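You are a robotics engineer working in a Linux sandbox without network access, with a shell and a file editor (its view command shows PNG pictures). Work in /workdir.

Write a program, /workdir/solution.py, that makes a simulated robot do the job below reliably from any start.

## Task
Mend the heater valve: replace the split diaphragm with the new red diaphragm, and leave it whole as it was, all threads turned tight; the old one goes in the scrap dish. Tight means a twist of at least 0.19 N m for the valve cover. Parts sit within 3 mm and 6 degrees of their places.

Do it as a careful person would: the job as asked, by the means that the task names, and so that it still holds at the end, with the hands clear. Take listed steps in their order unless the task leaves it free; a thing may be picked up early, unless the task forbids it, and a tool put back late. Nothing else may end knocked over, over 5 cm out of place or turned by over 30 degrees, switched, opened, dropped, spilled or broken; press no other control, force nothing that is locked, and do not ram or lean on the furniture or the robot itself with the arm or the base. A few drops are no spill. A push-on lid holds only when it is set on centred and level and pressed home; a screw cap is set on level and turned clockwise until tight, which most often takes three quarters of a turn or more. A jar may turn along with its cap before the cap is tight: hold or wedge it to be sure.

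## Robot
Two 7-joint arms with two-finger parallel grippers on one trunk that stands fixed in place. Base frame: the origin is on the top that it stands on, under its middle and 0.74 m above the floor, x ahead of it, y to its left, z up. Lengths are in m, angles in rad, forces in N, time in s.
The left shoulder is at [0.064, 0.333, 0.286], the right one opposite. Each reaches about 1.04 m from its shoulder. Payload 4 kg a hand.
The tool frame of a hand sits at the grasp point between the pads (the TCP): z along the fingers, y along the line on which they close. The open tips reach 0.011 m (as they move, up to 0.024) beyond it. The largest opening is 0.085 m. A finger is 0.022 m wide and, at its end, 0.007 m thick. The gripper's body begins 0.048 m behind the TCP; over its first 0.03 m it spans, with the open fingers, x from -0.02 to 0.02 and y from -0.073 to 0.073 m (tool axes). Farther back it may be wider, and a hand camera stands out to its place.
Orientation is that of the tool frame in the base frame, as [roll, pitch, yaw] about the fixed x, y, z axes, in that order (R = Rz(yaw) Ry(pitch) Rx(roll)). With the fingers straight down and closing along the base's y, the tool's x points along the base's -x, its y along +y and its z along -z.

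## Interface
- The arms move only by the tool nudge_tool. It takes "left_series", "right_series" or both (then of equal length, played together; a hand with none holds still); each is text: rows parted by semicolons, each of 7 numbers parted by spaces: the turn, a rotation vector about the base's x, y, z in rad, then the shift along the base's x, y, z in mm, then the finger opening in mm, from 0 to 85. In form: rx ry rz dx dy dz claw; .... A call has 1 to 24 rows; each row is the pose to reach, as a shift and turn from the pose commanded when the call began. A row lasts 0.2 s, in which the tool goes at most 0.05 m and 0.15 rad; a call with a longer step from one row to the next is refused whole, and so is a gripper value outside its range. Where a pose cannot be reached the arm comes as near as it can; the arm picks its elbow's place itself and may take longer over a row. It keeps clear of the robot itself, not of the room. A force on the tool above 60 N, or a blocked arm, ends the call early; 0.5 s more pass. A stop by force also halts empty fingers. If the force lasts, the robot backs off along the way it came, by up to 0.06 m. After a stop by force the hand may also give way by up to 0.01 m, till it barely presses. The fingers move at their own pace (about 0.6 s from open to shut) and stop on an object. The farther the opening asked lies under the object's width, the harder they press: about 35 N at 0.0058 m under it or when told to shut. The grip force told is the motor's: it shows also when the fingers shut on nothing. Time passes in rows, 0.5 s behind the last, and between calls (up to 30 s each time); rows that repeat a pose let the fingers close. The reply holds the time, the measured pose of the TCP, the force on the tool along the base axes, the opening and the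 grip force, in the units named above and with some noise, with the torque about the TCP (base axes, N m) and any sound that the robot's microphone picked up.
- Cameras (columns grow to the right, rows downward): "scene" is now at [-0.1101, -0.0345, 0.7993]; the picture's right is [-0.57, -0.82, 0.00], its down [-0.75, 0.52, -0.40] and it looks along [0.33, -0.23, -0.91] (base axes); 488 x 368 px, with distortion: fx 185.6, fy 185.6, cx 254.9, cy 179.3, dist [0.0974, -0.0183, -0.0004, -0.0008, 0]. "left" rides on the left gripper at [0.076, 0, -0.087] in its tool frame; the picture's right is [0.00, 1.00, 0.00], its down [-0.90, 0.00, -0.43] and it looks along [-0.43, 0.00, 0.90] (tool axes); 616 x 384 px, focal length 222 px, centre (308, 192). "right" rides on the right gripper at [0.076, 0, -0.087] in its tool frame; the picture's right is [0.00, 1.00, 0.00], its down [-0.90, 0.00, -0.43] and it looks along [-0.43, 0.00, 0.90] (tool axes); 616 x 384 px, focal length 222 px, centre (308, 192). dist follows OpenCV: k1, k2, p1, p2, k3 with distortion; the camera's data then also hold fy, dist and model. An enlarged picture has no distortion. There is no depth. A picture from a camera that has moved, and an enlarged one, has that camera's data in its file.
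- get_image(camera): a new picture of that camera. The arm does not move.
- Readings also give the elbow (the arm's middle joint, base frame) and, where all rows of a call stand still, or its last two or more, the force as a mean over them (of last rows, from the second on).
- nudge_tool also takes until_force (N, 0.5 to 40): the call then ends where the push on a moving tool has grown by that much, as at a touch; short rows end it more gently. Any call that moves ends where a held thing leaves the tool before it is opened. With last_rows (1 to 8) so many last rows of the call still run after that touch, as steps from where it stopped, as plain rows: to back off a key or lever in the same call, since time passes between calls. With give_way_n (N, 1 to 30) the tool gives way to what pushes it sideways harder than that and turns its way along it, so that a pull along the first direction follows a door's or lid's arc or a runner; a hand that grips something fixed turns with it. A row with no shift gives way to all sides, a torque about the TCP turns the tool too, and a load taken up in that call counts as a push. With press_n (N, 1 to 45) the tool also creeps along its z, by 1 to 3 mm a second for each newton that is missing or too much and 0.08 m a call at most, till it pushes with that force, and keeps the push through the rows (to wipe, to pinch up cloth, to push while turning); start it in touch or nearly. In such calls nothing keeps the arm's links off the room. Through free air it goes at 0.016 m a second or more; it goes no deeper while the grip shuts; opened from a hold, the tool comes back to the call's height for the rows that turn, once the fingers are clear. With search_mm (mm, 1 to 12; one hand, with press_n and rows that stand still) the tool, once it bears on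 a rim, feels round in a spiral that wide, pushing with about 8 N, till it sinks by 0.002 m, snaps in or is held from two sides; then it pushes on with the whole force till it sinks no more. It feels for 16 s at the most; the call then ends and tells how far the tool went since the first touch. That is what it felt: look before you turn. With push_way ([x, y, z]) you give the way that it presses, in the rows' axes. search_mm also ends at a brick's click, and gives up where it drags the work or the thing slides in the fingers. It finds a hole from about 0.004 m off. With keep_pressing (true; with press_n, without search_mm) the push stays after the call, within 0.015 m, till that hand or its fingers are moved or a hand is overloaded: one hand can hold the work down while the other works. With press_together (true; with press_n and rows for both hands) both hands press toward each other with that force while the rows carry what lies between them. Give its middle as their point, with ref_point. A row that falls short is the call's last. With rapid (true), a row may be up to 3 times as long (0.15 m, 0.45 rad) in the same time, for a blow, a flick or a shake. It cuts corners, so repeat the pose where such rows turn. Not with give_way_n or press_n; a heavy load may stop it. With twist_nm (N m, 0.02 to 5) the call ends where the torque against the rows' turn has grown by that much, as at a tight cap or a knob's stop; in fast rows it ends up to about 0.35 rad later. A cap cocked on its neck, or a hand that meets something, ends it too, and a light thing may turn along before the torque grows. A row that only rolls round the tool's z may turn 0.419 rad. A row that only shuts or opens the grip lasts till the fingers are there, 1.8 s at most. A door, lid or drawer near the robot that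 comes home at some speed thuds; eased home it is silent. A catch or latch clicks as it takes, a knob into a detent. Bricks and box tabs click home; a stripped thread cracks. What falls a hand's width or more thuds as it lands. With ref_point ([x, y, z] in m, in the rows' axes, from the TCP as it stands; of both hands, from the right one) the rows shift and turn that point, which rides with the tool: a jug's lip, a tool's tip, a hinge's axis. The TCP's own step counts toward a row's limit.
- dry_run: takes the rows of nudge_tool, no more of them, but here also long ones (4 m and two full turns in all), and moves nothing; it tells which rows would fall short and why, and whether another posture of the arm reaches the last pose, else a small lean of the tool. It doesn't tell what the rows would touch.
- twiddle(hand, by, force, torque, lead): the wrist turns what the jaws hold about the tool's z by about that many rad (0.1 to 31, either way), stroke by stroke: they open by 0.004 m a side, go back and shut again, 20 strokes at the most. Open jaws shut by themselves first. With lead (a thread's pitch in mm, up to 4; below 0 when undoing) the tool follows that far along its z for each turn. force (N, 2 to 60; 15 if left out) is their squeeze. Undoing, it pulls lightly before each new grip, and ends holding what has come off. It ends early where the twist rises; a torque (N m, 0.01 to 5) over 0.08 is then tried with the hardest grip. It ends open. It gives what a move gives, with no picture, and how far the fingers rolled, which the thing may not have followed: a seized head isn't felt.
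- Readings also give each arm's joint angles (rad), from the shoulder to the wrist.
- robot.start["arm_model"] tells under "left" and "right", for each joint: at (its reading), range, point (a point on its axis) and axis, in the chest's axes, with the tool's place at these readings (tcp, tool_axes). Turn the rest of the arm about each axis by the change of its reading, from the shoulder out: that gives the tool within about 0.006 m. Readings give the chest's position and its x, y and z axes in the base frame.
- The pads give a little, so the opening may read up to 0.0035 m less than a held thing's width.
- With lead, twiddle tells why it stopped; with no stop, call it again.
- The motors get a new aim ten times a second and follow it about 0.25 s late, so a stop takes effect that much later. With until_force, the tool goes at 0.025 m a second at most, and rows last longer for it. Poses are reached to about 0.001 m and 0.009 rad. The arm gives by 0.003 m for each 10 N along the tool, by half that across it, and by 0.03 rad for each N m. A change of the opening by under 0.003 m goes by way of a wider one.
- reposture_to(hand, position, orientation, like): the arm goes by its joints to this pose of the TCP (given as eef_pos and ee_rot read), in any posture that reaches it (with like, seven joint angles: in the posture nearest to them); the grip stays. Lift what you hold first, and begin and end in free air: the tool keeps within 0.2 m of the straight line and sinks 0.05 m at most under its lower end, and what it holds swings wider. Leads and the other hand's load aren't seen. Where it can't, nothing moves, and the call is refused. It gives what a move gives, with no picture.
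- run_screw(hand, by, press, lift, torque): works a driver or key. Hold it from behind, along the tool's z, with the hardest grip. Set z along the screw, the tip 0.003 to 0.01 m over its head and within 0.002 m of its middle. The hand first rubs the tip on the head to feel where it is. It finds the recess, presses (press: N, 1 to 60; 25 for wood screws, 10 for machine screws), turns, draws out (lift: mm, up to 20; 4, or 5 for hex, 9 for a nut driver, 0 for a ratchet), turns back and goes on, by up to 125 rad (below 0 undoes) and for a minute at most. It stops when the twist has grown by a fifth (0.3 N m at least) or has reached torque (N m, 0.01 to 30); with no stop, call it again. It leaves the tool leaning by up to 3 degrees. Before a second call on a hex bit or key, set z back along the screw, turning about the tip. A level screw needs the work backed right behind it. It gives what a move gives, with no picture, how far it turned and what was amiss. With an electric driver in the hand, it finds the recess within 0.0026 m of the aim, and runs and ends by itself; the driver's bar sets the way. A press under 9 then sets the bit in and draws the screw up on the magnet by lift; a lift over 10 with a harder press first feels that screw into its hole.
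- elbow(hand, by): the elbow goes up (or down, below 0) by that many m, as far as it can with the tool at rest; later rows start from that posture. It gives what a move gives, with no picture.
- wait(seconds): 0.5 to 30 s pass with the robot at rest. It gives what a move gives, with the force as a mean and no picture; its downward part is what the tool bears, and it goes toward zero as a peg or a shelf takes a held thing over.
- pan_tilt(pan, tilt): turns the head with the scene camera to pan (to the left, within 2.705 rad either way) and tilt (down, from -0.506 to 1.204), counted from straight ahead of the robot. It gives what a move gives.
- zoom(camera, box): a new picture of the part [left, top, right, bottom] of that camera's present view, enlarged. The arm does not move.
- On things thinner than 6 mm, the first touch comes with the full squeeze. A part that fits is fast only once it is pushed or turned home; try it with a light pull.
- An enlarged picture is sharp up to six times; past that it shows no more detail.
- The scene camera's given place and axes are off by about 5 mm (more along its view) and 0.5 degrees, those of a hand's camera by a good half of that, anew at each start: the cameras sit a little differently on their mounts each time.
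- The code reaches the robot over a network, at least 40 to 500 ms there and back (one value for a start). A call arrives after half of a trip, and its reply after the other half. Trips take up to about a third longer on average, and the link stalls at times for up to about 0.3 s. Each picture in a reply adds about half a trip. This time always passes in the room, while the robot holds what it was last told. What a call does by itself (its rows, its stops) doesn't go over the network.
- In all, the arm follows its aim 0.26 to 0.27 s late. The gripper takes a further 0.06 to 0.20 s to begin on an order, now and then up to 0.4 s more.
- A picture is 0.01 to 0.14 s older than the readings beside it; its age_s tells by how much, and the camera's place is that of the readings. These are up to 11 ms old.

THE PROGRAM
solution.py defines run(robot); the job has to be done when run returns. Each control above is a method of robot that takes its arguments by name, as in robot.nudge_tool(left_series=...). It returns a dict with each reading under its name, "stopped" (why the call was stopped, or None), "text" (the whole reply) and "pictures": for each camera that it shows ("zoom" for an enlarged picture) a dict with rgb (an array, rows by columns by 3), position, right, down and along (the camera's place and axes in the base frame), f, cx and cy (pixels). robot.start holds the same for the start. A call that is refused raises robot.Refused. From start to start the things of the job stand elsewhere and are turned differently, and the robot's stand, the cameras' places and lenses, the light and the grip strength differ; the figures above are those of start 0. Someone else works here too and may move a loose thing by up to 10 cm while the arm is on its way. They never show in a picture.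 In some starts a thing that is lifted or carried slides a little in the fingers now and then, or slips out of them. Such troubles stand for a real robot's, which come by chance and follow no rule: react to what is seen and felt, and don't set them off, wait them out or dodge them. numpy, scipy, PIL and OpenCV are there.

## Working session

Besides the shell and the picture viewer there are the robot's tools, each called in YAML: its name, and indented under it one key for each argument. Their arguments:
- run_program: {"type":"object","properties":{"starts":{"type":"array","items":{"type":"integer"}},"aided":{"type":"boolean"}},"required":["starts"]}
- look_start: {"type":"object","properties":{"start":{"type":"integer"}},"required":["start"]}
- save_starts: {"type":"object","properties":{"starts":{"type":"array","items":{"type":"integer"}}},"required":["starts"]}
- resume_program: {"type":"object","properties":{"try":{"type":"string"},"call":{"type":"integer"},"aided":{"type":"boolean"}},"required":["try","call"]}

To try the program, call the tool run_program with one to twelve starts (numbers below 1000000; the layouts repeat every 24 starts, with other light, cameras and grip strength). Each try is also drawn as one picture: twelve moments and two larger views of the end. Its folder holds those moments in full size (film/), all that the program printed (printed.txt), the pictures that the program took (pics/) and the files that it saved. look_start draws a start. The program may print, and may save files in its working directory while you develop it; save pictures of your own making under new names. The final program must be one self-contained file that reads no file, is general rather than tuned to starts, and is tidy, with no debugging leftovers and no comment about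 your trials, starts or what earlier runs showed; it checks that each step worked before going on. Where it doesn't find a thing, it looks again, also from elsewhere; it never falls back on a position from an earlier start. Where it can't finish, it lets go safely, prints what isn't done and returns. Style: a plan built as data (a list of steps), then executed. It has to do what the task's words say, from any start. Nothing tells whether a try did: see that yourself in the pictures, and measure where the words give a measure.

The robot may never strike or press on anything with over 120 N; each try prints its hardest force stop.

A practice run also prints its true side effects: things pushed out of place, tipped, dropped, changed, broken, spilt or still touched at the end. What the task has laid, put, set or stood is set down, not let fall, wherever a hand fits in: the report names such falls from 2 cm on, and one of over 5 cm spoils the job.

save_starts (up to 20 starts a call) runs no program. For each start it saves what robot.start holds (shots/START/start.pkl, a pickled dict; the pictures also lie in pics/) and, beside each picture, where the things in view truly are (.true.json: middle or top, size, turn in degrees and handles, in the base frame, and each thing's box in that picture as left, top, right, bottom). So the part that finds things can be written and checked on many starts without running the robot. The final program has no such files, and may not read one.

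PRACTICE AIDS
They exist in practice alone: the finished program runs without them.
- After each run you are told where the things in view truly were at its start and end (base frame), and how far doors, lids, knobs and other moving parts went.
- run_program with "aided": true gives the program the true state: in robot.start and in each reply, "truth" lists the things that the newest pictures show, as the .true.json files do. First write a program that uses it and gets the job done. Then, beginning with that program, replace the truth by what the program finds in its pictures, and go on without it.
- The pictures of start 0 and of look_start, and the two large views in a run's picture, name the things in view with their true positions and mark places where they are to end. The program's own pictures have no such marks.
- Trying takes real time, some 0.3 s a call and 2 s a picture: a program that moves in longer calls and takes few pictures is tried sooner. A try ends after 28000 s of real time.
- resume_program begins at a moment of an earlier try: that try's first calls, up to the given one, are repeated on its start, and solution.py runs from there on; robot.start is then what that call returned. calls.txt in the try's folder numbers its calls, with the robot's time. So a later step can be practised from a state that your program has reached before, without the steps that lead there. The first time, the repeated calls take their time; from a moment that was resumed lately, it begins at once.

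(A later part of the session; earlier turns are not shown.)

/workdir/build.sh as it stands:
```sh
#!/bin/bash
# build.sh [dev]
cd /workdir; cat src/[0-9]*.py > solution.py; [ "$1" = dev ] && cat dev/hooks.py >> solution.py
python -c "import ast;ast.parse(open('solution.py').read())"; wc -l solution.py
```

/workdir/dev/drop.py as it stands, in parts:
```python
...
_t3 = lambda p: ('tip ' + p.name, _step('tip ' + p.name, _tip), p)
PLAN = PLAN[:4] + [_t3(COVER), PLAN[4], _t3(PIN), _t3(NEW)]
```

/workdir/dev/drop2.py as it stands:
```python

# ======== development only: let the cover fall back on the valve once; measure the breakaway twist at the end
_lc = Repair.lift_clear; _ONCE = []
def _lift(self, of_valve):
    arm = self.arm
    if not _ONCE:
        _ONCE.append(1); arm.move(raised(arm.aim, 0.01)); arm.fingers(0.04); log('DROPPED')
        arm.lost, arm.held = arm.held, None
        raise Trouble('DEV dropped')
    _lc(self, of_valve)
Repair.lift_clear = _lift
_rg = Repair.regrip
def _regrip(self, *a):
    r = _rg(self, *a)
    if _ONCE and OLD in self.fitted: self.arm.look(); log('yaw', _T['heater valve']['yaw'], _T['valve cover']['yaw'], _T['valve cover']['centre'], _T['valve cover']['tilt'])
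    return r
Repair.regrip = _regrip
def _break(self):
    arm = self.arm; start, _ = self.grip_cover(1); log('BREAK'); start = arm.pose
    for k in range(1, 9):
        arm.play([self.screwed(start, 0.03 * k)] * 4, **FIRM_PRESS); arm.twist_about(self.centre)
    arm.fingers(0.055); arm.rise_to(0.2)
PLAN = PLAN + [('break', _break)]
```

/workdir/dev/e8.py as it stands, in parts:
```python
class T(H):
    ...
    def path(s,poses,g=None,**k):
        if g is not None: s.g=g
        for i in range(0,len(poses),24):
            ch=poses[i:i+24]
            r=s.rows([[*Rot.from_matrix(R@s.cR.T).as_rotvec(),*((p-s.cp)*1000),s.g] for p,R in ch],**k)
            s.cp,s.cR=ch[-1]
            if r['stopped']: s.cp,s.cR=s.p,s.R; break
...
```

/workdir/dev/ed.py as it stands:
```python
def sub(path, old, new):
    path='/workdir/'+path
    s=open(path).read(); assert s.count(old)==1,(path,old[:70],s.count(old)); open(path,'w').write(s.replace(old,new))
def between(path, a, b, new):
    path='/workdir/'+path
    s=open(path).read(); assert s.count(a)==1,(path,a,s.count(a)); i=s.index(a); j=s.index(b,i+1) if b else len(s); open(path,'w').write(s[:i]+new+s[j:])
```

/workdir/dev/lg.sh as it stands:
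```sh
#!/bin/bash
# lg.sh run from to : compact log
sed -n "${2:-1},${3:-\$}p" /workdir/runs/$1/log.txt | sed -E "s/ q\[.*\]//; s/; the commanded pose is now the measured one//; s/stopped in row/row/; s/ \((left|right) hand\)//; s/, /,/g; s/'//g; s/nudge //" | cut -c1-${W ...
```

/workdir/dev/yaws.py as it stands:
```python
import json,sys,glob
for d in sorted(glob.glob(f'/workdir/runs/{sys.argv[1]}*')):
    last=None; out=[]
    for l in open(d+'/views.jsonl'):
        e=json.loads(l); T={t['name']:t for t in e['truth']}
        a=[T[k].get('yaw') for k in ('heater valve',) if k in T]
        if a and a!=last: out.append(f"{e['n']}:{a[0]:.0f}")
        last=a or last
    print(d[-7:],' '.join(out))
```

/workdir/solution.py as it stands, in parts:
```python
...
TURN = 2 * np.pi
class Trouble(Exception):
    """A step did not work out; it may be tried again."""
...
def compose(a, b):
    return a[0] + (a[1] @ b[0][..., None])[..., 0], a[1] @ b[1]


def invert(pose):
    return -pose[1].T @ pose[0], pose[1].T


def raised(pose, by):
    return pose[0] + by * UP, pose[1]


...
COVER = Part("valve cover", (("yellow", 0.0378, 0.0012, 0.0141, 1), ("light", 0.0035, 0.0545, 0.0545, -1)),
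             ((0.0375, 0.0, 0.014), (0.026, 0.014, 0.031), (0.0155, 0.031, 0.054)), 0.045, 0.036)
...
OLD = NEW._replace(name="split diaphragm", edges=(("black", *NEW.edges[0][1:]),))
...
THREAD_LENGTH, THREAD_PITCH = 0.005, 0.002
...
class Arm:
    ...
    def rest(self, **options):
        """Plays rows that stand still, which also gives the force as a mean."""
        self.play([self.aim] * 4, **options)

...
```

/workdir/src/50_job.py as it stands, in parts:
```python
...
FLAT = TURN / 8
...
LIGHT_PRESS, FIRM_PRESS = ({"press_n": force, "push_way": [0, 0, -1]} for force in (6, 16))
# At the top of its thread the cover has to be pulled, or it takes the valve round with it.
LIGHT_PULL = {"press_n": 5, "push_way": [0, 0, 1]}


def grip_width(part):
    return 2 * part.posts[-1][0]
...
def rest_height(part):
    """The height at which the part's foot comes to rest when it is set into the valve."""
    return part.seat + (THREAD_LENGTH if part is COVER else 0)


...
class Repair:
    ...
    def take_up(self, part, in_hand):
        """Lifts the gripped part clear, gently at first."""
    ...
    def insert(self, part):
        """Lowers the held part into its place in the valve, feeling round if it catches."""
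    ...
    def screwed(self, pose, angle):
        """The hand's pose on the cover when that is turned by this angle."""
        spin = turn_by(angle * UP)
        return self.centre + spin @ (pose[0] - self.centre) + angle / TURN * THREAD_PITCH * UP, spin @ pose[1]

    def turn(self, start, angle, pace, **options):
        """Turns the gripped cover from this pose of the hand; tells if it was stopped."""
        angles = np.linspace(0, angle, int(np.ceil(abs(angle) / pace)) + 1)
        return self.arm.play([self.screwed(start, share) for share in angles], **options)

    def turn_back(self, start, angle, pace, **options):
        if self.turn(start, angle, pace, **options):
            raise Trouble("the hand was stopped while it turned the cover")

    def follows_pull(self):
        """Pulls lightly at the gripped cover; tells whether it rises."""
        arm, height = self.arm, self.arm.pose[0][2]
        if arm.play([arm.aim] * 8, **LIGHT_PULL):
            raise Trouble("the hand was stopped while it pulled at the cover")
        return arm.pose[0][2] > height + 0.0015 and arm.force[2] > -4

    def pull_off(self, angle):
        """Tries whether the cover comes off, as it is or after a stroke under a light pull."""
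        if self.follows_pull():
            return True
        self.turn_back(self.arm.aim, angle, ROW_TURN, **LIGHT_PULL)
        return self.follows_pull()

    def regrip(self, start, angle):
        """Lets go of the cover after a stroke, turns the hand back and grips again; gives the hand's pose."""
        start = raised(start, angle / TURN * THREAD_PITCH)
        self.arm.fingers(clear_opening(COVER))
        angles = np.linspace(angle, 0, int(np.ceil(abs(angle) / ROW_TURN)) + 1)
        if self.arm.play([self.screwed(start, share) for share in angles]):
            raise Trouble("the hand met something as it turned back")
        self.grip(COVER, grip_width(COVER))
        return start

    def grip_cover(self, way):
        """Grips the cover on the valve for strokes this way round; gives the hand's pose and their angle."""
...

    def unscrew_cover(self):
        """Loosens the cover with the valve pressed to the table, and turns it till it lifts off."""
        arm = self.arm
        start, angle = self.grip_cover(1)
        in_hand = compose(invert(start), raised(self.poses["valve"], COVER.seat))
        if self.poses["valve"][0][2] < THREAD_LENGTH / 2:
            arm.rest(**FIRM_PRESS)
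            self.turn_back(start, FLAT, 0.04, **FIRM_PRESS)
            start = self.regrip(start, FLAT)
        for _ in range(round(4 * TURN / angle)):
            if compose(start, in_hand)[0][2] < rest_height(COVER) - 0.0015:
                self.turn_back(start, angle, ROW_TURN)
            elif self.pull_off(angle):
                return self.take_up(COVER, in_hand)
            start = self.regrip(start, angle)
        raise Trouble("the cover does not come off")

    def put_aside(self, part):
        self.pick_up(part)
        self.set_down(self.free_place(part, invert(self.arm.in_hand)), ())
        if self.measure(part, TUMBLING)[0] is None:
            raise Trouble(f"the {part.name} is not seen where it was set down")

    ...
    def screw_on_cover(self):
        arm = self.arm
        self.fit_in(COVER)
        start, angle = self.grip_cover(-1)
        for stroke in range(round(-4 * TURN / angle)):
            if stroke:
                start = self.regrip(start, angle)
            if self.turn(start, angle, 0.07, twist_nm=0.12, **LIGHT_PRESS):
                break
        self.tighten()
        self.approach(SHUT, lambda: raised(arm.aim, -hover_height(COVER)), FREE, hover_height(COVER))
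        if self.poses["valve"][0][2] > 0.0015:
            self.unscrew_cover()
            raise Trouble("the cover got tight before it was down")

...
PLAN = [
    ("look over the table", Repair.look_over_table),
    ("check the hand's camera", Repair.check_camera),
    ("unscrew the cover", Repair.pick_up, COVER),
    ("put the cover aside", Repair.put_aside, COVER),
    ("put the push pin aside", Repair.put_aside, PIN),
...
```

run_program:
  starts: [69,66,70,63]
  aided: true

```text
start 69: the program ran to its end; ended at 621 s after 332 calls; force stops 0; side effects: none; picture: runs/030_start69/film.png
truly, at the start (base frame, m): heater valve middle [0.281, -0.367, 0.028], turned -62.0 degrees; red diaphragm middle [0.161, -0.16, 0.017], turned 56.0 degrees; valve cover middle [0.281, -0.367, 0.072], turned -62.0 degrees; scrap top [0.411, -0.456, 0.004], turned -52.0 degrees; scrap dish middle [0.411, -0.456, 0.01], turned -52.0 degrees; heater valve leaflet middle [0.478, -0.12, 0.133], turned -34.0 degrees
truly, at the end (base frame, m): heater valve middle [0.281, -0.368, 0.028], turned -27.0 degrees; red diaphragm middle [0.281, -0.368, 0.059], turned 0.0 degrees; push pin middle [0.281, -0.368, 0.081], turned -34.0 degrees; valve cover middle [0.281, -0.368, 0.073], turned 27.0 degrees; split diaphragm middle [0.411, -0.453, 0.013], turned -39.0 degrees; scrap top [0.411, -0.456, 0.004], turned -52.0 degrees; scrap dish middle [0.411, -0.456, 0.01], turned -52.0 degrees; repair mat middle [0.144, -0.16, 0.004], turned -49.0 degrees; heater valve leaflet middle [0.478, -0.12, 0.133], turned -34.0 degrees
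unscrew the cover: DEV dropped
unscrew the cover: the valve cover does not come away
The valve is mended.

start 66: the program ran to its end; ended at 585 s after 306 calls; force stops 0; side effects: none; picture: runs/030_start66/film.png
truly, at the start (base frame, m): heater valve middle [0.176, 0.233, 0.028], turned -91.0 degrees; red diaphragm middle [0.286, 0.293, 0.009], turned -8.0 degrees; valve cover middle [0.176, 0.233, 0.072], turned -91.0 degrees; scrap top [0.149, 0.082, 0.004], turned -85.0 degrees; heater valve leaflet middle [0.449, 0.325, 0.133], turned -95.0 degrees; scrap dish middle [0.149, 0.082, 0.01], turned -85.0 degrees; repair mat middle [0.169, 0.535, 0.004], turned -129.0 degrees
truly, at the end (base frame, m): heater valve middle [0.176, 0.23, 0.028], turned -59.0 degrees; push pin middle [0.175, 0.229, 0.081], turned -46.0 degrees; valve cover middle [0.176, 0.23, 0.073], turned -22.0 degrees; split diaphragm middle [0.15, 0.087, 0.013], turned -82.0 degrees; scrap top [0.149, 0.082, 0.004], turned -85.0 degrees; scrap dish middle [0.149, 0.082, 0.01], turned -85.0 degrees; heater valve leaflet middle [0.449, 0.325, 0.133], turned -95.0 degrees; repair mat middle [0.169, 0.535, 0.004], turned -129.0 degrees
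unscrew the cover: DEV dropped
unscrew the cover: the valve cover does not come away
The valve is mended.

start 70: the program ran to its end; ended at 698 s after 316 calls; force stops 0; side effects: none; picture: runs/030_start70/film.png
truly, at the start (base frame, m): heater valve middle [0.231, 0.26, 0.028], turned -105.0 degrees; red diaphragm middle [0.279, 0.431, 0.014], turned -82.0 degrees; push pin middle [0.231, 0.26, 0.081], turned -105.0 degrees; valve cover middle [0.231, 0.26, 0.072], turned -105.0 degrees; scrap top [0.149, 0.077, 0.004], turned -87.0 degrees; heater valve leaflet middle [0.452, 0.23, 0.133], turned -93.0 degrees; scrap dish middle [0.149, 0.077, 0.01], turned -87.0 degrees; repair mat middle [0.175, 0.49, 0.004], turned -90.0 degrees
truly, at the end (base frame, m): heater valve middle [0.234, 0.264, 0.028], turned -91.0 degrees; push pin middle [0.233, 0.264, 0.081], turned -85.0 degrees; valve cover middle [0.234, 0.264, 0.073], turned -25.0 degrees; split diaphragm middle [0.151, 0.078, 0.013], turned -138.0 degrees; scrap top [0.149, 0.077, 0.004], turned -87.0 degrees; heater valve leaflet middle [0.452, 0.23, 0.133], turned -93.0 degrees; scrap dish middle [0.149, 0.077, 0.01], turned -87.0 degrees; repair mat middle [0.175, 0.49, 0.004], turned -90.0 degrees
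unscrew the cover: DEV dropped
unscrew the cover: the valve cover does not come away
The valve is mended.

start 63: the program ran to its end; ended at 578 s after 297 calls; force stops 0; side effects: none; picture: runs/030_start63/film.png
truly, at the start (base frame, m): heater valve middle [0.351, -0.23, 0.028], turned -37.0 degrees; red diaphragm middle [0.152, -0.059, 0.017], turned -37.0 degrees; push pin middle [0.351, -0.23, 0.081], turned -37.0 degrees; valve cover middle [0.351, -0.23, 0.072], turned -37.0 degrees; scrap top [0.402, -0.466, 0.004], turned -23.0 degrees; heater valve leaflet middle [0.487, -0.129, 0.133], turned -46.0 degrees; scrap dish middle [0.402, -0.466, 0.01], turned -23.0 degrees
truly, at the end (base frame, m): heater valve middle [0.352, -0.228, 0.028], turned -14.0 degrees; red diaphragm middle [0.352, -0.228, 0.059], turned -82.0 degrees; push pin middle [0.352, -0.228, 0.081], turned -6.0 degrees; valve cover middle [0.352, -0.228, 0.073], turned 34.0 degrees; split diaphragm middle [0.402, -0.463, 0.013], turned -35.0 degrees; scrap top [0.402, -0.465, 0.004], turned -23.0 degrees; heater valve leaflet middle [0.488, -0.129, 0.133], turned -46.0 degrees; repair mat middle [0.134, -0.133, 0.004], turned -37.0 degrees; scrap dish middle [0.402, -0.465, 0.01], turned -23.0 degrees
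unscrew the cover: DEV dropped
unscrew the cover: the valve cover does not come away
The valve is mended.
```

```bash
cd /workdir && python dev/yaws.py 030; for s in 69 66; do echo "#### $s"; n=$(grep -n "DROPPED" runs/030_start$s/log.txt | head -1 | cut -d: -f1);  W=200 dev/lg.sh 030_start$s $((n-28)) $n | grep -v "zoom\|get_image" | sed 's/the force on the tool changed.*//' | cut -c1-170; m=$(grep -n "== put the cover aside" runs/030_start$s/log.txt | head -1 | cut -d: -f1); echo ...; W=200 dev/lg.sh 030_start$s $((m-12)) $m | sed 's/the force on the tool changed.*//' | cut -c1-170; done
```

```text
start63 4:-37 87:-14 218:-13 276:-14
start66 4:-91 86:-60 283:-62
start69 5:-62 91:-53 109:-54 120:-24 307:-28
start70 4:-105 91:-90 111:-91
#### 69
  60 r x14  t132.5 p[281.4,-370.0,107.4] y-62 l9.8 F[-0.2,-0.5,-1.3] M[-0.01,-0.01,0.03]  w0.053 g0.0 
  61 r x2  t134.0 p[281.1,-370.1,107.3] y-62 l9.8 F[-1.5,-0.5,0.3] M[-0.02,0.0,-0.03]  w0.0303 g20.1 
  62 r x14  t137.5 p[282.1,-367.0,107.5] y29 l9.6 F[0.4,4.7,-0.9] M[-0.01,0.01,-0.05]  w0.0303 g19.6 
  63 r x2  t139.3 p[282.1,-366.9,107.5] y29 l9.6 F[-0.2,0.3,0.8] M[0.02,0.03,0.02]  w0.0531 g0.1 
  64 r x14  t142.8 p[282.1,-369.8,108.3] y-62 l9.8 F[-0.1,0.3,0.4] M[0.01,-0.03,-0.01]  w0.0531 g0.1 
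  65 r x2  t144.3 p[281.1,-370.3,108.1] y-62 l10.0 F[-2.9,-0.4,0.9] M[-0.04,-0.01,-0.04]  w0.0306 g19.7 
  66 r x14  t147.8 p[282.1,-367.1,108.6] y28 l10.1 F[-4.6,3.7,1.2] M[-0.04,0.03,-0.03]  w0.0306 g20.1 
  67 r x2  t149.5 p[282.1,-367.1,108.5] y29 l10.0 F[0.2,0.1,-0.3] M[0.0,0.03,0.0]  w0.0531 g0.1 
  68 r x14  t153.0 p[282.6,-370.6,108.5] y-62 l10.0 F[0.9,1.0,0.0] M[0.01,-0.01,0.0]  w0.0531 g0.1 
  69 r x2  t154.6 p[281.5,-371.1,108.5] y-62 l10.1 F[-1.7,-1.5,1.2] M[0.01,0.09,0.04]  w0.0306 g19.7 
  70 r x8 {press_n: 5,push_way: [0,0,1]} t156.8 p[281.5,-371.1,108.5] y-62 l10.0 F[-2.3,-2.6,-5.6] M[-0.02,0.05,0.01]  w0.0306 g19.8 
  71 r x14 {press_n: 5,push_way: [0,0,1]} t160.3 p[281.1,-368.2,109.4] y28 l10.1 F[-3.1,1.8,-2.2] M[-0.02,-0.01,-0.02]  w0.0306 g20.0 
  72 r x8 {press_n: 5,push_way: [0,0,1]} t162.6 p[281.1,-368.2,109.5] y28 l10.1 F[-2.6,0.9,-2.1] M[-0.03,-0.04,-0.02]  w0.0306 g19.8 
  73 r x2  t164.5 p[281.1,-368.2,109.4] y28 l10.1 F[0.9,-0.1,-0.3] M[0.0,0.03,0.03]  w0.0533 g0.1 
  74 r x14  t168.0 p[282.3,-370.4,109.1] y-62 l9.9 F[0.3,0.2,-0.5] M[0.01,-0.01,-0.01]  w0.0533 g0.0 
  75 r x2  t169.4 p[280.2,-371.4,109.2] y-62 l10.0 F[-5.6,-4.1,2.2] M[-0.04,0.1,0.02]  w0.0306 g19.9 
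  76 r x8 {press_n: 5,push_way: [0,0,1]} t171.7 p[281.1,-370.8,109.4] y-62 l9.9 F[-4.1,-2.6,-4.3] M[-0.07,0.11,0.0]  w0.0306 g19.8 
  77 r x14 {press_n: 5,push_way: [0,0,1]} t175.2 p[283.3,-368.7,109.5] y28 l9.7 F[-0.8,0.4,-4.4] M[0.02,-0.02,-0.01]  w0.0306 g19.7 
  78 r x8 {press_n: 5,push_way: [0,0,1]} t177.5 p[283.3,-368.7,109.5] y28 l9.7 F[1.1,0.8,-6.5] M[0.01,0.02,0.04]  w0.0306 g20.2 
  79 r x2  t179.4 p[283.3,-368.7,109.4] y28 l9.7 F[-0.4,0.1,0.8] M[0.01,-0.01,0.01]  w0.0532 g0.1 
  80 r x14  t182.9 p[282.5,-370.2,108.8] y-62 l10.0 F[0.5,0.1,-0.8] M[-0.01,0.04,0.01]  w0.0532 g0.0 
  81 r x2  t184.4 p[281.7,-370.5,109.0] y-62 l10.0 F[-1.5,-1.1,1.0] M[-0.05,0.0,-0.02]  w0.0302 g19.9 
  82 r x8 {press_n: 5,push_way: [0,0,1]} t186.6 p[281.7,-370.5,109.0] y-62 l10.0 F[-2.2,-2.5,-2.8] M[-0.01,-0.03,0.02]  w0.0302 g19.8 
  83 r x14 {press_n: 5,push_way: [0,0,1]} t190.1 p[283.3,-367.9,112.4] y28 l9.7 F[0.0,-0.5,-2.2] M[-0.02,0.01,0.0]  w0.0302 g20.2 
  84 r x8 {press_n: 5,push_way: [0,0,1]} t192.4 p[282.9,-368.1,116.4] y28 l9.7 F[0.1,0.0,-1.8] M[0.04,-0.01,-0.02]  w0.0302 g19.9 
  85 r x6 {until_force: 9} t194.2 p[283.8,-367.3,129.1] y28 l9.7 F[-0.7,-0.1,-1.3] M[0.0,-0.01,0.0]  w0.0302 g19.8 
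  86 r x1  t195.1 p[283.6,-368.2,140.3] y28 l9.7 F[0.3,-0.5,-2.0] M[0.02,-0.02,-0.05] foot[282.4,-369.1,80.9] w0.0302 g19.6 
  87 r x2  t196.4 p[283.5,-368.0,140.3] y28 l9.7 F[-0.4,-1.3,0.0] M[0.0,0.02,-0.02] foot[282.3,-368.9,80.9] w0.0407 g0.1 
DROPPED
...
    fit valve  q1.00 at[281.2,-369.5,5.2] tilt0.0 err[1.2,-0.5,5.2] T0 
  110 r x4  t226.6 p[280.5,-369.6,156.1] y-67 l-0.2 F[0.5,-0.9,0.9] M[0.02,0.0,0.01]  w0.0531 g0.1 
  111 r x10 {until_force: 8} t229.3 p[281.2,-368.8,108.5] y-67 l-0.2 F[0.2,0.1,-1.2] M[0.01,-0.01,-0.03]  w0.0531 g0.0 
  112 zoom right
    fit valve  q0.95 at[281.0,-369.8,5.2] tilt0.0 err[1.0,-0.8,5.2] T0 
  113 r x1  t230.5 p[281.2,-368.8,108.5] y-67 l-0.2 F[-0.9,0.5,1.1] M[-0.01,-0.01,0.01]  w0.0531 g0.0 
  114 r x2  t232.0 p[280.2,-369.0,108.2] y-67 l-0.1 F[-2.4,0.4,2.2] M[0.0,0.05,0.0]  w0.0303 g19.5 
  115 r x8 {press_n: 5,push_way: [0,0,1]} t234.3 p[280.2,-369.1,108.2] y-67 l-0.1 F[-2.9,0.7,-6.1] M[0.0,0.03,-0.02]  w0.0303 g20.0 
  116 r x14 {press_n: 5,push_way: [0,0,1]} t237.8 p[281.9,-369.7,112.4] y23 l-0.0 F[0.4,1.2,-3.4] M[0.0,-0.01,-0.31]  w0.0322 g19.7 
  117 r x8 {press_n: 5,push_way: [0,0,1]} t240.2 p[282.0,-369.5,116.0] y23 l0.1 F[-0.3,-0.2,-1.9] M[0.01,0.01,0.01]  w0.03 g19.2 
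  118 r x7 {until_force: 9} t242.2 p[282.7,-369.2,128.6] y23 l-0.0 F[0.4,0.4,-2.0] M[-0.02,-0.01,-0.03]  w0.03 g19.3 
  119 r x6  t244.1 p[281.3,-370.3,193.0] y23 l-0.0 F[0.4,0.4,-2.6] M[0.0,0.01,0.0] foot[281.3,-370.2,135.2] w0.03 g19.7 
== put the cover aside
#### 66
  55 l x14  t124.3 p[175.2,228.8,108.6] y-92 l19.9 F[-0.1,-0.3,0.4] M[-0.01,0.02,-0.01]  w0.0531 g0.1 
  56 l x2  t125.7 p[174.9,228.9,108.6] y-92 l19.9 F[-1.0,-0.3,0.0] M[-0.05,0.02,0.01]  w0.0303 g21.6 
  57 l x14  t129.0 p[179.2,233.0,109.0] y-2 l19.9 F[-0.1,3.8,1.7] M[-0.01,-0.04,-0.07]  w0.0303 g21.7 
  58 l x2  t130.2 p[178.8,232.2,109.2] y-2 l19.9 F[0.6,0.6,0.5] M[-0.02,0.01,-0.02]  w0.0534 g0.2 
  59 l x14  t133.6 p[175.4,228.7,108.9] y-92 l20.2 F[-0.1,-0.1,0.2] M[-0.01,-0.01,0.0]  w0.0534 g0.1 
  60 l x2  t134.9 p[174.8,228.5,109.7] y-92 l20.2 F[-3.2,-0.5,-0.1] M[-0.02,0.06,-0.01]  w0.0303 g21.7 
  61 l x14  t138.3 p[179.5,232.6,110.4] y-2 l20.2 F[0.8,4.4,-0.2] M[-0.01,-0.01,-0.07]  w0.0303 g21.5 
  62 l x2  t139.7 p[178.9,231.6,109.4] y-2 l20.2 F[-0.2,-0.3,-0.2] M[0.0,0.03,0.01]  w0.0532 g0.2 
  63 l x14  t143.1 p[175.6,228.3,109.8] y-92 l20.0 F[-0.5,0.0,-0.9] M[0.02,-0.05,-0.04]  w0.0532 g0.1 
  64 l x2  t144.4 p[174.7,228.5,109.8] y-92 l20.0 F[-2.2,0.2,0.7] M[0.01,0.07,0.01]  w0.0306 g22.0 
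  65 l x8 {press_n: 5,push_way: [0,0,1]} t146.6 p[174.9,228.5,109.9] y-92 l20.0 F[-3.2,1.0,-6.3] M[0.02,0.04,0.01]  w0.0306 g22.0 
  66 l x14 {press_n: 5,push_way: [0,0,1]} t150.0 p[178.0,231.8,110.3] y-1 l20.1 F[-1.2,3.2,-3.8] M[0.0,-0.01,-0.02]  w0.0306 g22.1 
  67 l x8 {press_n: 5,push_way: [0,0,1]} t152.2 p[178.0,231.8,110.3] y-1 l20.1 F[-2.3,2.8,-4.4] M[-0.01,-0.03,-0.04]  w0.0306 g21.9 
  68 l x2  t153.9 p[178.0,231.8,110.3] y-1 l20.1 F[0.3,0.2,-0.2] M[-0.01,0.05,-0.01]  w0.053 g0.1 
  69 l x14  t157.3 p[175.3,228.2,108.6] y-92 l20.0 F[0.8,-0.1,0.5] M[-0.02,-0.01,0.02]  w0.053 g0.0 
  70 l x2  t158.7 p[173.6,228.1,109.0] y-92 l20.0 F[-3.7,-1.1,0.4] M[-0.03,0.04,-0.01]  w0.0301 g22.1 
  71 l x8 {press_n: 5,push_way: [0,0,1]} t160.8 p[174.5,227.6,109.1] y-91 l19.9 F[-2.3,-2.5,-4.0] M[0.03,-0.01,0.02]  w0.0301 g21.8 
  72 l x14 {press_n: 5,push_way: [0,0,1]} t164.2 p[178.5,231.6,109.7] y-2 l19.8 F[-1.4,-1.3,-3.7] M[-0.1,0.03,0.1]  w0.0301 g22.2 
  73 l x8 {press_n: 5,push_way: [0,0,1]} t166.4 p[178.6,231.7,109.7] y-2 l19.8 F[0.2,-0.8,-4.7] M[-0.07,-0.03,0.08]  w0.0301 g22.3 
  74 l x2  t168.2 p[178.6,231.7,109.7] y-2 l19.8 F[0.2,0.2,0.2] M[0.01,0.02,0.02]  w0.0528 g0.0 
  75 l x14  t171.5 p[175.6,228.3,111.2] y-92 l19.9 F[0.2,0.2,-0.7] M[-0.01,0.0,-0.01]  w0.0528 g0.0 
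  76 l x2  t172.9 p[174.7,228.0,111.2] y-92 l19.9 F[-3.3,-0.3,-0.4] M[0.0,0.04,0.02]  w0.0307 g22.0 
  77 l x8 {press_n: 5,push_way: [0,0,1]} t175.1 p[175.1,228.2,111.4] y-92 l19.8 F[-4.2,-0.7,-5.1] M[-0.04,0.09,-0.02]  w0.0307 g22.0 
  78 l x14 {press_n: 5,push_way: [0,0,1]} t178.4 p[178.7,231.9,112.7] y-2 l19.9 F[-0.3,0.5,-1.4] M[0.01,-0.03,0.0]  w0.0307 g22.0 
  79 l x8 {press_n: 5,push_way: [0,0,1]} t180.6 p[179.0,231.6,116.3] y-2 l19.9 F[-0.1,0.0,-2.0] M[-0.05,-0.02,0.02]  w0.0307 g21.9 
  80 l x6 {until_force: 9} t182.4 p[179.7,231.9,128.8] y-2 l19.8 F[0.2,0.3,-1.7] M[-0.03,-0.04,0.01]  w0.0307 g22.0 
  81 l x1  t183.2 p[179.5,231.7,139.1] y-2 l19.9 F[-0.4,-0.5,-2.6] M[0.01,0.02,0.01] foot[176.3,231.6,78.8] w0.0307 g22.0 
  82 l x2  t184.5 p[179.6,231.6,139.0] y-2 l19.9 F[0.0,0.5,0.0] M[0.02,0.02,0.01] foot[176.4,231.6,78.7] w0.0398 g0.2 
DROPPED
...
  102 l x2  t214.3 p[175.8,227.5,158.6] y-90 l20.2 F[-1.3,0.2,0.4] M[0.01,0.0,0.0]  w0.0533 g0.1 
  103 zoom left
    fit valve  q1.00 at[176.4,231.2,5.0] tilt0.0 err[0.4,-0.8,5.0] T0 
  104 l x1  t215.5 p[176.7,227.9,158.8] y-92 l20.2 F[0.0,0.3,0.6] M[-0.01,0.0,-0.01]  w0.0533 g0.1 
  105 l x10 {until_force: 8} t218.1 p[176.3,228.4,110.1] y-92 l20.2 F[-0.4,0.0,-0.2] M[-0.03,0.0,-0.02]  w0.0533 g0.0 
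  106 zoom left
    fit valve  q0.92 at[176.0,229.6,5.0] tilt0.0 err[-0.0,-2.4,5.0] T0 
  107 l x1  t219.0 p[176.0,225.9,110.1] y-92 l20.2 F[-0.7,0.4,0.0] M[-0.01,0.02,0.0]  w0.0533 g0.1 
  108 l x2  t220.4 p[175.9,225.8,110.0] y-92 l20.2 F[-0.3,0.2,0.4] M[0.0,-0.05,0.03]  w0.0306 g22.6 
  109 l x8 {press_n: 5,push_way: [0,0,1]} t222.5 p[176.2,226.3,114.6] y-92 l20.1 F[-0.1,0.1,-2.5] M[-0.01,0.0,-0.02]  w0.0306 g21.9 
  110 l x7 {until_force: 9} t224.5 p[176.0,226.0,126.9] y-92 l20.1 F[-0.2,0.8,-2.2] M[-0.01,-0.02,-0.01]  w0.0306 g22.0 
  111 l x6  t226.3 p[175.4,225.9,190.7] y-92 l20.1 F[0.5,0.3,-2.0] M[-0.04,-0.02,-0.02] foot[175.2,229.3,130.4] w0.0306 g21.5 
== put the cover aside
```

```bash
cd /workdir && python - <<'EOF'
import sys; sys.path.insert(0,'dev')
from ed import *
J='src/50_job.py'
sub(J,'''# At the top of its thread the cover has to be pulled, or it takes the valve round with it.
LIGHT_PULL = {"press_n": 5, "push_way": [0, 0, 1]}
''','''LIGHT_PULL = {"press_n": 5, "push_way": [0, 0, 1]}
# A stroke ends at either end of the thread, with too little twist to take the valve round.
GENTLY = {"pace": 0.07, "twist_nm": 0.12}
''')
between(J,'''    def unscrew_cover(self):''','''    def put_aside''','''    def unscrew_cover(self):
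        """Loosens the cover with the valve pressed to the table, and turns it till it lifts off."""
        start, angle = self.grip_cover(1)
        in_hand = compose(invert(start), raised(self.poses["valve"], COVER.seat))
        if self.poses["valve"][0][2] < THREAD_LENGTH / 2:
            self.arm.rest(**FIRM_PRESS)
            if self.turn(start, FLAT, 0.04, **FIRM_PRESS):
                raise Trouble("the hand was stopped while it loosened the cover")
            start = self.regrip(start, FLAT)
        for _ in range(round(4 * TURN / angle)):
            stopped = self.turn(start, angle, **GENTLY)
            near_top = compose(self.screwed(start, angle), in_hand)[0][2] > rest_height(COVER) - 0.0005
            if (stopped or near_top) and self.follows_pull():
                return self.take_up(COVER, in_hand)
            if stopped:
                break
            start = self.regrip(start, angle)
        raise Trouble("the cover does not come off")

''')
between(J,'''    def turn_back(self''','''    def follows_pull''','')
between(J,'''    def pull_off(self''','''    def regrip''','')
sub(J,'''self.turn(start, angle, 0.07, twist_nm=0.12, **LIGHT_PRESS)''','''self.turn(start, angle, **GENTLY, **LIGHT_PRESS)''')
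sub('dev/drop2.py','if _ONCE and OLD in self.fitted','if OLD in self.fitted')
sub('dev/drop2.py',"PLAN = PLAN + [('break', _break)]","PLAN = PLAN[:4]")
EOF
./build.sh dev; cat dev/drop2.py >> solution.py
```

```text
1737 solution.py
```

run_program:
  starts: [69,66,70,63,67,60]
  aided: true

```text
start 69: the program ran to its end; ended at 262 s after 131 calls; force stops 0; side effects: none; picture: runs/031_start69/film.png
truly, at the start (base frame, m): heater valve middle [0.281, -0.367, 0.028], turned -62.0 degrees; red diaphragm middle [0.161, -0.16, 0.017], turned 56.0 degrees; valve cover middle [0.281, -0.367, 0.072], turned -62.0 degrees; scrap top [0.411, -0.456, 0.004], turned -52.0 degrees; scrap dish middle [0.411, -0.456, 0.01], turned -52.0 degrees; heater valve leaflet middle [0.478, -0.12, 0.133], turned -34.0 degrees
truly, at the end (base frame, m): heater valve middle [0.281, -0.368, 0.028], turned -61.0 degrees; red diaphragm middle [0.161, -0.16, 0.017], turned 56.0 degrees; push pin middle [0.281, -0.368, 0.081], turned -61.0 degrees; valve cover middle [0.411, -0.291, 0.027], turned -173.0 degrees; split diaphragm middle [0.281, -0.368, 0.059], turned -61.0 degrees; scrap top [0.411, -0.456, 0.004], turned -52.0 degrees; heater valve leaflet middle [0.478, -0.12, 0.133], turned -34.0 degrees; scrap dish middle [0.411, -0.456, 0.01], turned -52.0 degrees; repair mat middle [0.144, -0.16, 0.004], turned -49.0 degrees
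unscrew the cover: DEV dropped
unscrew the cover: the valve cover does not come away
The valve is mended.

start 66: the program ran to its end; ended at 265 s after 130 calls; force stops 0; side effects: none; picture: runs/031_start66/film.png
truly, at the start (base frame, m): heater valve middle [0.176, 0.233, 0.028], turned -91.0 degrees; red diaphragm middle [0.286, 0.293, 0.009], turned -8.0 degrees; valve cover middle [0.176, 0.233, 0.072], turned -91.0 degrees; scrap top [0.149, 0.082, 0.004], turned -85.0 degrees; heater valve leaflet middle [0.449, 0.325, 0.133], turned -95.0 degrees; scrap dish middle [0.149, 0.082, 0.01], turned -85.0 degrees; repair mat middle [0.169, 0.535, 0.004], turned -129.0 degrees
truly, at the end (base frame, m): heater valve middle [0.175, 0.232, 0.028], turned -86.0 degrees; red diaphragm middle [0.286, 0.293, 0.009], turned -8.0 degrees; push pin middle [0.175, 0.231, 0.081], turned -86.0 degrees; valve cover middle [0.17, 0.491, 0.035], turned -37.0 degrees; split diaphragm middle [0.175, 0.231, 0.059], turned -86.0 degrees; scrap top [0.149, 0.082, 0.004], turned -85.0 degrees; repair mat middle [0.169, 0.535, 0.004], turned -129.0 degrees; heater valve leaflet middle [0.449, 0.325, 0.133], turned -95.0 degrees; scrap dish middle [0.149, 0.082, 0.01], turned -85.0 degrees
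unscrew the cover: DEV dropped
unscrew the cover: the valve cover does not come away
The valve is mended.

start 70: the program ran to its end; ended at 309 s after 133 calls; force stops 0; side effects: none; picture: runs/031_start70/film.png
truly, at the start (base frame, m): heater valve middle [0.231, 0.26, 0.028], turned -105.0 degrees; red diaphragm middle [0.279, 0.431, 0.014], turned -82.0 degrees; push pin middle [0.231, 0.26, 0.081], turned -105.0 degrees; valve cover middle [0.231, 0.26, 0.072], turned -105.0 degrees; scrap top [0.149, 0.077, 0.004], turned -87.0 degrees; heater valve leaflet middle [0.452, 0.23, 0.133], turned -93.0 degrees; scrap dish middle [0.149, 0.077, 0.01], turned -87.0 degrees; repair mat middle [0.175, 0.49, 0.004], turned -90.0 degrees
truly, at the end (base frame, m): heater valve middle [0.23, 0.259, 0.028], turned -100.0 degrees; red diaphragm middle [0.279, 0.431, 0.014], turned -82.0 degrees; push pin middle [0.23, 0.259, 0.081], turned -100.0 degrees; valve cover middle [0.15, 0.45, 0.035], turned -98.0 degrees; split diaphragm middle [0.23, 0.259, 0.059], turned -100.0 degrees; scrap top [0.149, 0.077, 0.004], turned -87.0 degrees; repair mat middle [0.175, 0.49, 0.004], turned -90.0 degrees; heater valve leaflet middle [0.452, 0.23, 0.133], turned -93.0 degrees; scrap dish middle [0.149, 0.077, 0.01], turned -87.0 degrees
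unscrew the cover: DEV dropped
unscrew the cover: the valve cover does not come away
The valve is mended.

start 63: the program ran to its end; ended at 254 s after 124 calls; force stops 0; side effects: none; picture: runs/031_start63/film.png
truly, at the start (base frame, m): heater valve middle [0.351, -0.23, 0.028], turned -37.0 degrees; red diaphragm middle [0.152, -0.059, 0.017], turned -37.0 degrees; push pin middle [0.351, -0.23, 0.081], turned -37.0 degrees; valve cover middle [0.351, -0.23, 0.072], turned -37.0 degrees; scrap top [0.402, -0.466, 0.004], turned -23.0 degrees; heater valve leaflet middle [0.487, -0.129, 0.133], turned -46.0 degrees; scrap dish middle [0.402, -0.466, 0.01], turned -23.0 degrees
truly, at the end (base frame, m): heater valve middle [0.35, -0.23, 0.028], turned -32.0 degrees; red diaphragm middle [0.152, -0.059, 0.017], turned -37.0 degrees; push pin middle [0.35, -0.23, 0.081], turned -32.0 degrees; valve cover middle [0.57, -0.452, 0.027], turned 165.0 degrees; split diaphragm middle [0.35, -0.229, 0.059], turned -32.0 degrees; scrap top [0.402, -0.466, 0.004], turned -23.0 degrees; scrap dish middle [0.402, -0.466, 0.01], turned -23.0 degrees; heater valve leaflet middle [0.487, -0.129, 0.133], turned -46.0 degrees
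unscrew the cover: DEV dropped
unscrew the cover: the valve cover does not come away
The valve is mended.

start 67: the program ran to its end; ended at 268 s after 125 calls; force stops 0; side effects: none; picture: runs/031_start67/film.png
truly, at the start (base frame, m): heater valve middle [0.247, -0.363, 0.028], turned -105.0 degrees; red diaphragm middle [0.401, -0.276, 0.009], turned 150.0 degrees; valve cover middle [0.247, -0.363, 0.072], turned -105.0 degrees; scrap top [0.384, -0.491, 0.004], turned -68.0 degrees; scrap dish middle [0.384, -0.491, 0.01], turned -68.0 degrees; heater valve leaflet middle [0.452, -0.087, 0.133], turned -47.0 degrees
truly, at the end (base frame, m): heater valve middle [0.245, -0.364, 0.028], turned -104.0 degrees; red diaphragm middle [0.401, -0.276, 0.009], turned 150.0 degrees; push pin middle [0.245, -0.365, 0.081], turned -104.0 degrees; valve cover middle [0.29, -0.211, 0.027], turned -105.0 degrees; split diaphragm middle [0.245, -0.364, 0.059], turned -104.0 degrees; scrap top [0.384, -0.491, 0.004], turned -68.0 degrees; heater valve leaflet middle [0.452, -0.087, 0.133], turned -47.0 degrees; repair mat middle [0.132, -0.138, 0.004], turned -25.0 degrees; scrap dish middle [0.384, -0.491, 0.01], turned -68.0 degrees
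unscrew the cover: DEV dropped
unscrew the cover: the valve cover does not come away
The valve is mended.

start 60: the program ran to its end; ended at 288 s after 130 calls; force stops 0; side effects: none; picture: runs/031_start60/film.png
truly, at the start (base frame, m): heater valve middle [0.326, 0.203, 0.028], turned 151.0 degrees; red diaphragm middle [0.509, 0.202, 0.017], turned 7.0 degrees; push pin middle [0.326, 0.203, 0.081], turned 151.0 degrees; valve cover middle [0.326, 0.203, 0.072], turned 151.0 degrees; scrap top [0.13, 0.176, 0.004], turned -164.0 degrees; heater valve leaflet middle [0.357, -0.107, 0.133], turned -169.0 degrees; repair mat middle [0.54, 0.175, 0.004], turned 180.0 degrees; scrap dish middle [0.13, 0.176, 0.01], turned -164.0 degrees
truly, at the end (base frame, m): heater valve middle [0.326, 0.204, 0.028], turned 150.0 degrees; red diaphragm middle [0.509, 0.202, 0.017], turned 7.0 degrees; push pin middle [0.326, 0.204, 0.081], turned 151.0 degrees; valve cover middle [0.451, 0.33, 0.027], turned 127.0 degrees; split diaphragm middle [0.326, 0.204, 0.059], turned 150.0 degrees; scrap top [0.13, 0.176, 0.004], turned -164.0 degrees; repair mat middle [0.54, 0.175, 0.004], turned 180.0 degrees; heater valve leaflet middle [0.357, -0.107, 0.133], turned -169.0 degrees; scrap dish middle [0.13, 0.176, 0.01], turned -164.0 degrees
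unscrew the cover: DEV dropped
unscrew the cover: the valve cover does not come away
The valve is mended.
```

```bash
cd /workdir && for s in 69 66 70 63 67 60; do echo "#### $s"; grep -E "twist_nm|push_way': \[0, 0, 1\]|^yaw|DROPPED" runs/031_start$s/log.txt | sed -E "s/ q\[.*\]//; s/nudge //; s/'//g; s/, /,/g" | awk '/^yaw/{printf "[%s] ", $2; next} /STOP|press_n|DROP/{print ""; print substr($0,1,170)}'; echo; done
```

```text
#### 69
[-62.0] [-62.0] [-62.0] [-62.0] [-62.0] [-62.0] [-62.0] [-62.0] [-62.0] 
  84 r x8 {press_n: 5,push_way: [0,0,1]} t187.8 p[281.9,-367.0,108.3] y28 l10.0 F[-3.1,0.5,-5.7] M[-0.06,-0.02,0.0]  w0.0304 g19.9 
[-62.0] 
  90 r x8 {press_n: 5,push_way: [0,0,1]} t202.5 p[283.6,-367.5,114.2] y28 l9.8 F[0.0,0.1,-2.2] M[-0.01,0.01,0.04]  w0.0304 g20.2 

DROPPED

  119 r x24 {twist_nm: 0.12} t241.4 p[281.4,-368.7,109.4] y-59 l-0.1 F[-1.4,-1.4,0.6] M[0.06,-0.02,-0.05]  w0.0301 g19.8 STOP stopped in row 3 (right hand): the torque gr

  120 r x8 {press_n: 5,push_way: [0,0,1]} t243.7 p[281.2,-368.6,112.4] y-59 l-0.1 F[0.5,0.3,-2.0] M[-0.01,0.0,0.0]  w0.0301 g19.8 

#### 66
[-91.0] [-88.0] [-88.0] [-88.0] [-88.0] [-88.0] [-88.0] [-88.0] [-87.0] 
  79 l x8 {press_n: 5,push_way: [0,0,1]} t181.9 p[179.1,231.4,110.7] y-2 l20.2 F[0.2,3.2,-5.9] M[0.04,-0.02,-0.05]  w0.0303 g21.8 
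[-87.0] 
  85 l x8 {press_n: 5,push_way: [0,0,1]} t196.1 p[178.9,230.9,115.6] y-1 l20.1 F[-0.1,-0.4,-1.4] M[0.0,0.0,0.03]  w0.0302 g22.0 

DROPPED

  119 l x8 {press_n: 5,push_way: [0,0,1]} t245.8 p[179.8,230.3,115.5] y0 l19.9 F[1.4,4.0,-3.3] M[0.15,-0.07,0.0]  w0.0306 g21.8 

#### 70
[-105.0] [-101.0] [-101.0] [-101.0] [-101.0] [-101.0] [-101.0] [-100.0] 
  78 l x8 {press_n: 5,push_way: [0,0,1]} t198.1 p[233.1,261.0,109.2] y30 l20.2 F[-1.7,2.7,-5.3] M[-0.1,-0.06,-0.06]  w0.0304 g32.4 
[-100.0] 
  84 l x8 {press_n: 5,push_way: [0,0,1]} t213.9 p[234.0,260.9,111.0] y30 l20.0 F[0.9,4.8,-2.4] M[-0.05,-0.05,-0.07]  w0.0304 g33.0 
[-100.0] 
  90 l x8 {press_n: 5,push_way: [0,0,1]} t229.7 p[234.3,260.2,116.1] y30 l20.2 F[-0.1,0.6,-1.8] M[0.04,0.04,-0.02]  w0.0305 g32.7 

DROPPED

  122 l x8 {press_n: 5,push_way: [0,0,1]} t285.0 p[233.0,260.2,114.0] y29 l19.9 F[0.5,0.2,-1.8] M[0.0,-0.02,0.01]  w0.0304 g32.8 

#### 63
[-37.0] [-37.0] [-37.0] [-37.0] [-37.0] [-37.0] [-37.0] [-37.0] [-37.0] 
  79 r x8 {press_n: 5,push_way: [0,0,1]} t180.4 p[350.7,-229.9,107.1] y53 l0.2 F[1.3,-2.2,-5.9] M[0.0,-0.03,-0.02]  w0.0303 g26.9 
[-37.0] 
  85 r x8 {press_n: 5,push_way: [0,0,1]} t194.7 p[350.6,-228.7,113.5] y53 l0.1 F[0.4,0.6,-2.3] M[0.01,-0.02,0.03]  w0.0304 g27.5 

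DROPPED

  112 r x24 {twist_nm: 0.12} t231.3 p[350.6,-230.7,108.7] y-30 l0.1 F[0.0,-0.5,0.8] M[0.02,0.03,0.0]  w0.0306 g26.9 STOP stopped in row 3 (right hand): the torque grew by

  113 r x8 {press_n: 5,push_way: [0,0,1]} t233.5 p[350.8,-230.3,113.5] y-30 l-0.1 F[-0.1,0.4,-2.4] M[-0.01,0.0,0.04]  w0.0306 g27.0 

#### 67
[-105.0] [-104.0] [-104.0] [-104.0] [-104.0] [-104.0] [-104.0] [-104.0] 
  74 r x8 {press_n: 5,push_way: [0,0,1]} t171.2 p[246.2,-364.4,109.1] y30 l9.7 F[1.3,-4.5,-6.4] M[-0.01,-0.07,-0.04]  w0.0305 g25.1 
[-104.0] 
  80 r x8 {press_n: 5,push_way: [0,0,1]} t186.2 p[246.7,-363.9,108.5] y30 l9.7 F[1.1,0.6,-4.0] M[0.04,-0.01,0.03]  w0.0305 g24.8 
[-104.0] 
  86 r x8 {press_n: 5,push_way: [0,0,1]} t200.6 p[246.6,-363.6,114.3] y30 l9.7 F[0.5,0.2,-1.8] M[0.01,-0.02,0.02]  w0.0304 g25.1 

DROPPED

  115 r x8 {press_n: 5,push_way: [0,0,1]} t249.5 p[246.2,-364.0,113.4] y36 l9.4 F[2.3,2.2,-3.3] M[0.08,-0.1,-0.01]  w0.0303 g25.2 

#### 60
[151.0] [151.0] [151.0] [151.0] [151.0] [151.0] [151.0] [151.0] 
  76 l x8 {press_n: 5,push_way: [0,0,1]} t183.4 p[325.5,203.2,107.3] y16 l-0.1 F[-3.2,0.7,-5.5] M[0.0,-0.04,-0.01]  w0.0306 g34.8 
[150.0] 
  82 l x8 {press_n: 5,push_way: [0,0,1]} t198.9 p[327.4,203.7,107.5] y16 l-0.1 F[0.8,2.3,-4.8] M[0.0,-0.06,-0.01]  w0.0305 g34.4 
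[150.0] 
  88 l x8 {press_n: 5,push_way: [0,0,1]} t214.8 p[327.3,203.5,116.0] y16 l0.0 F[0.2,0.1,-2.3] M[0.0,-0.01,0.02]  w0.0303 g34.3 

DROPPED

  120 l x8 {press_n: 5,push_way: [0,0,1]} t269.2 p[326.7,204.8,113.5] y16 l-0.0 F[-0.5,-0.1,0.1] M[-0.02,0.03,-0.01]  w0.0305 g34.3 
```

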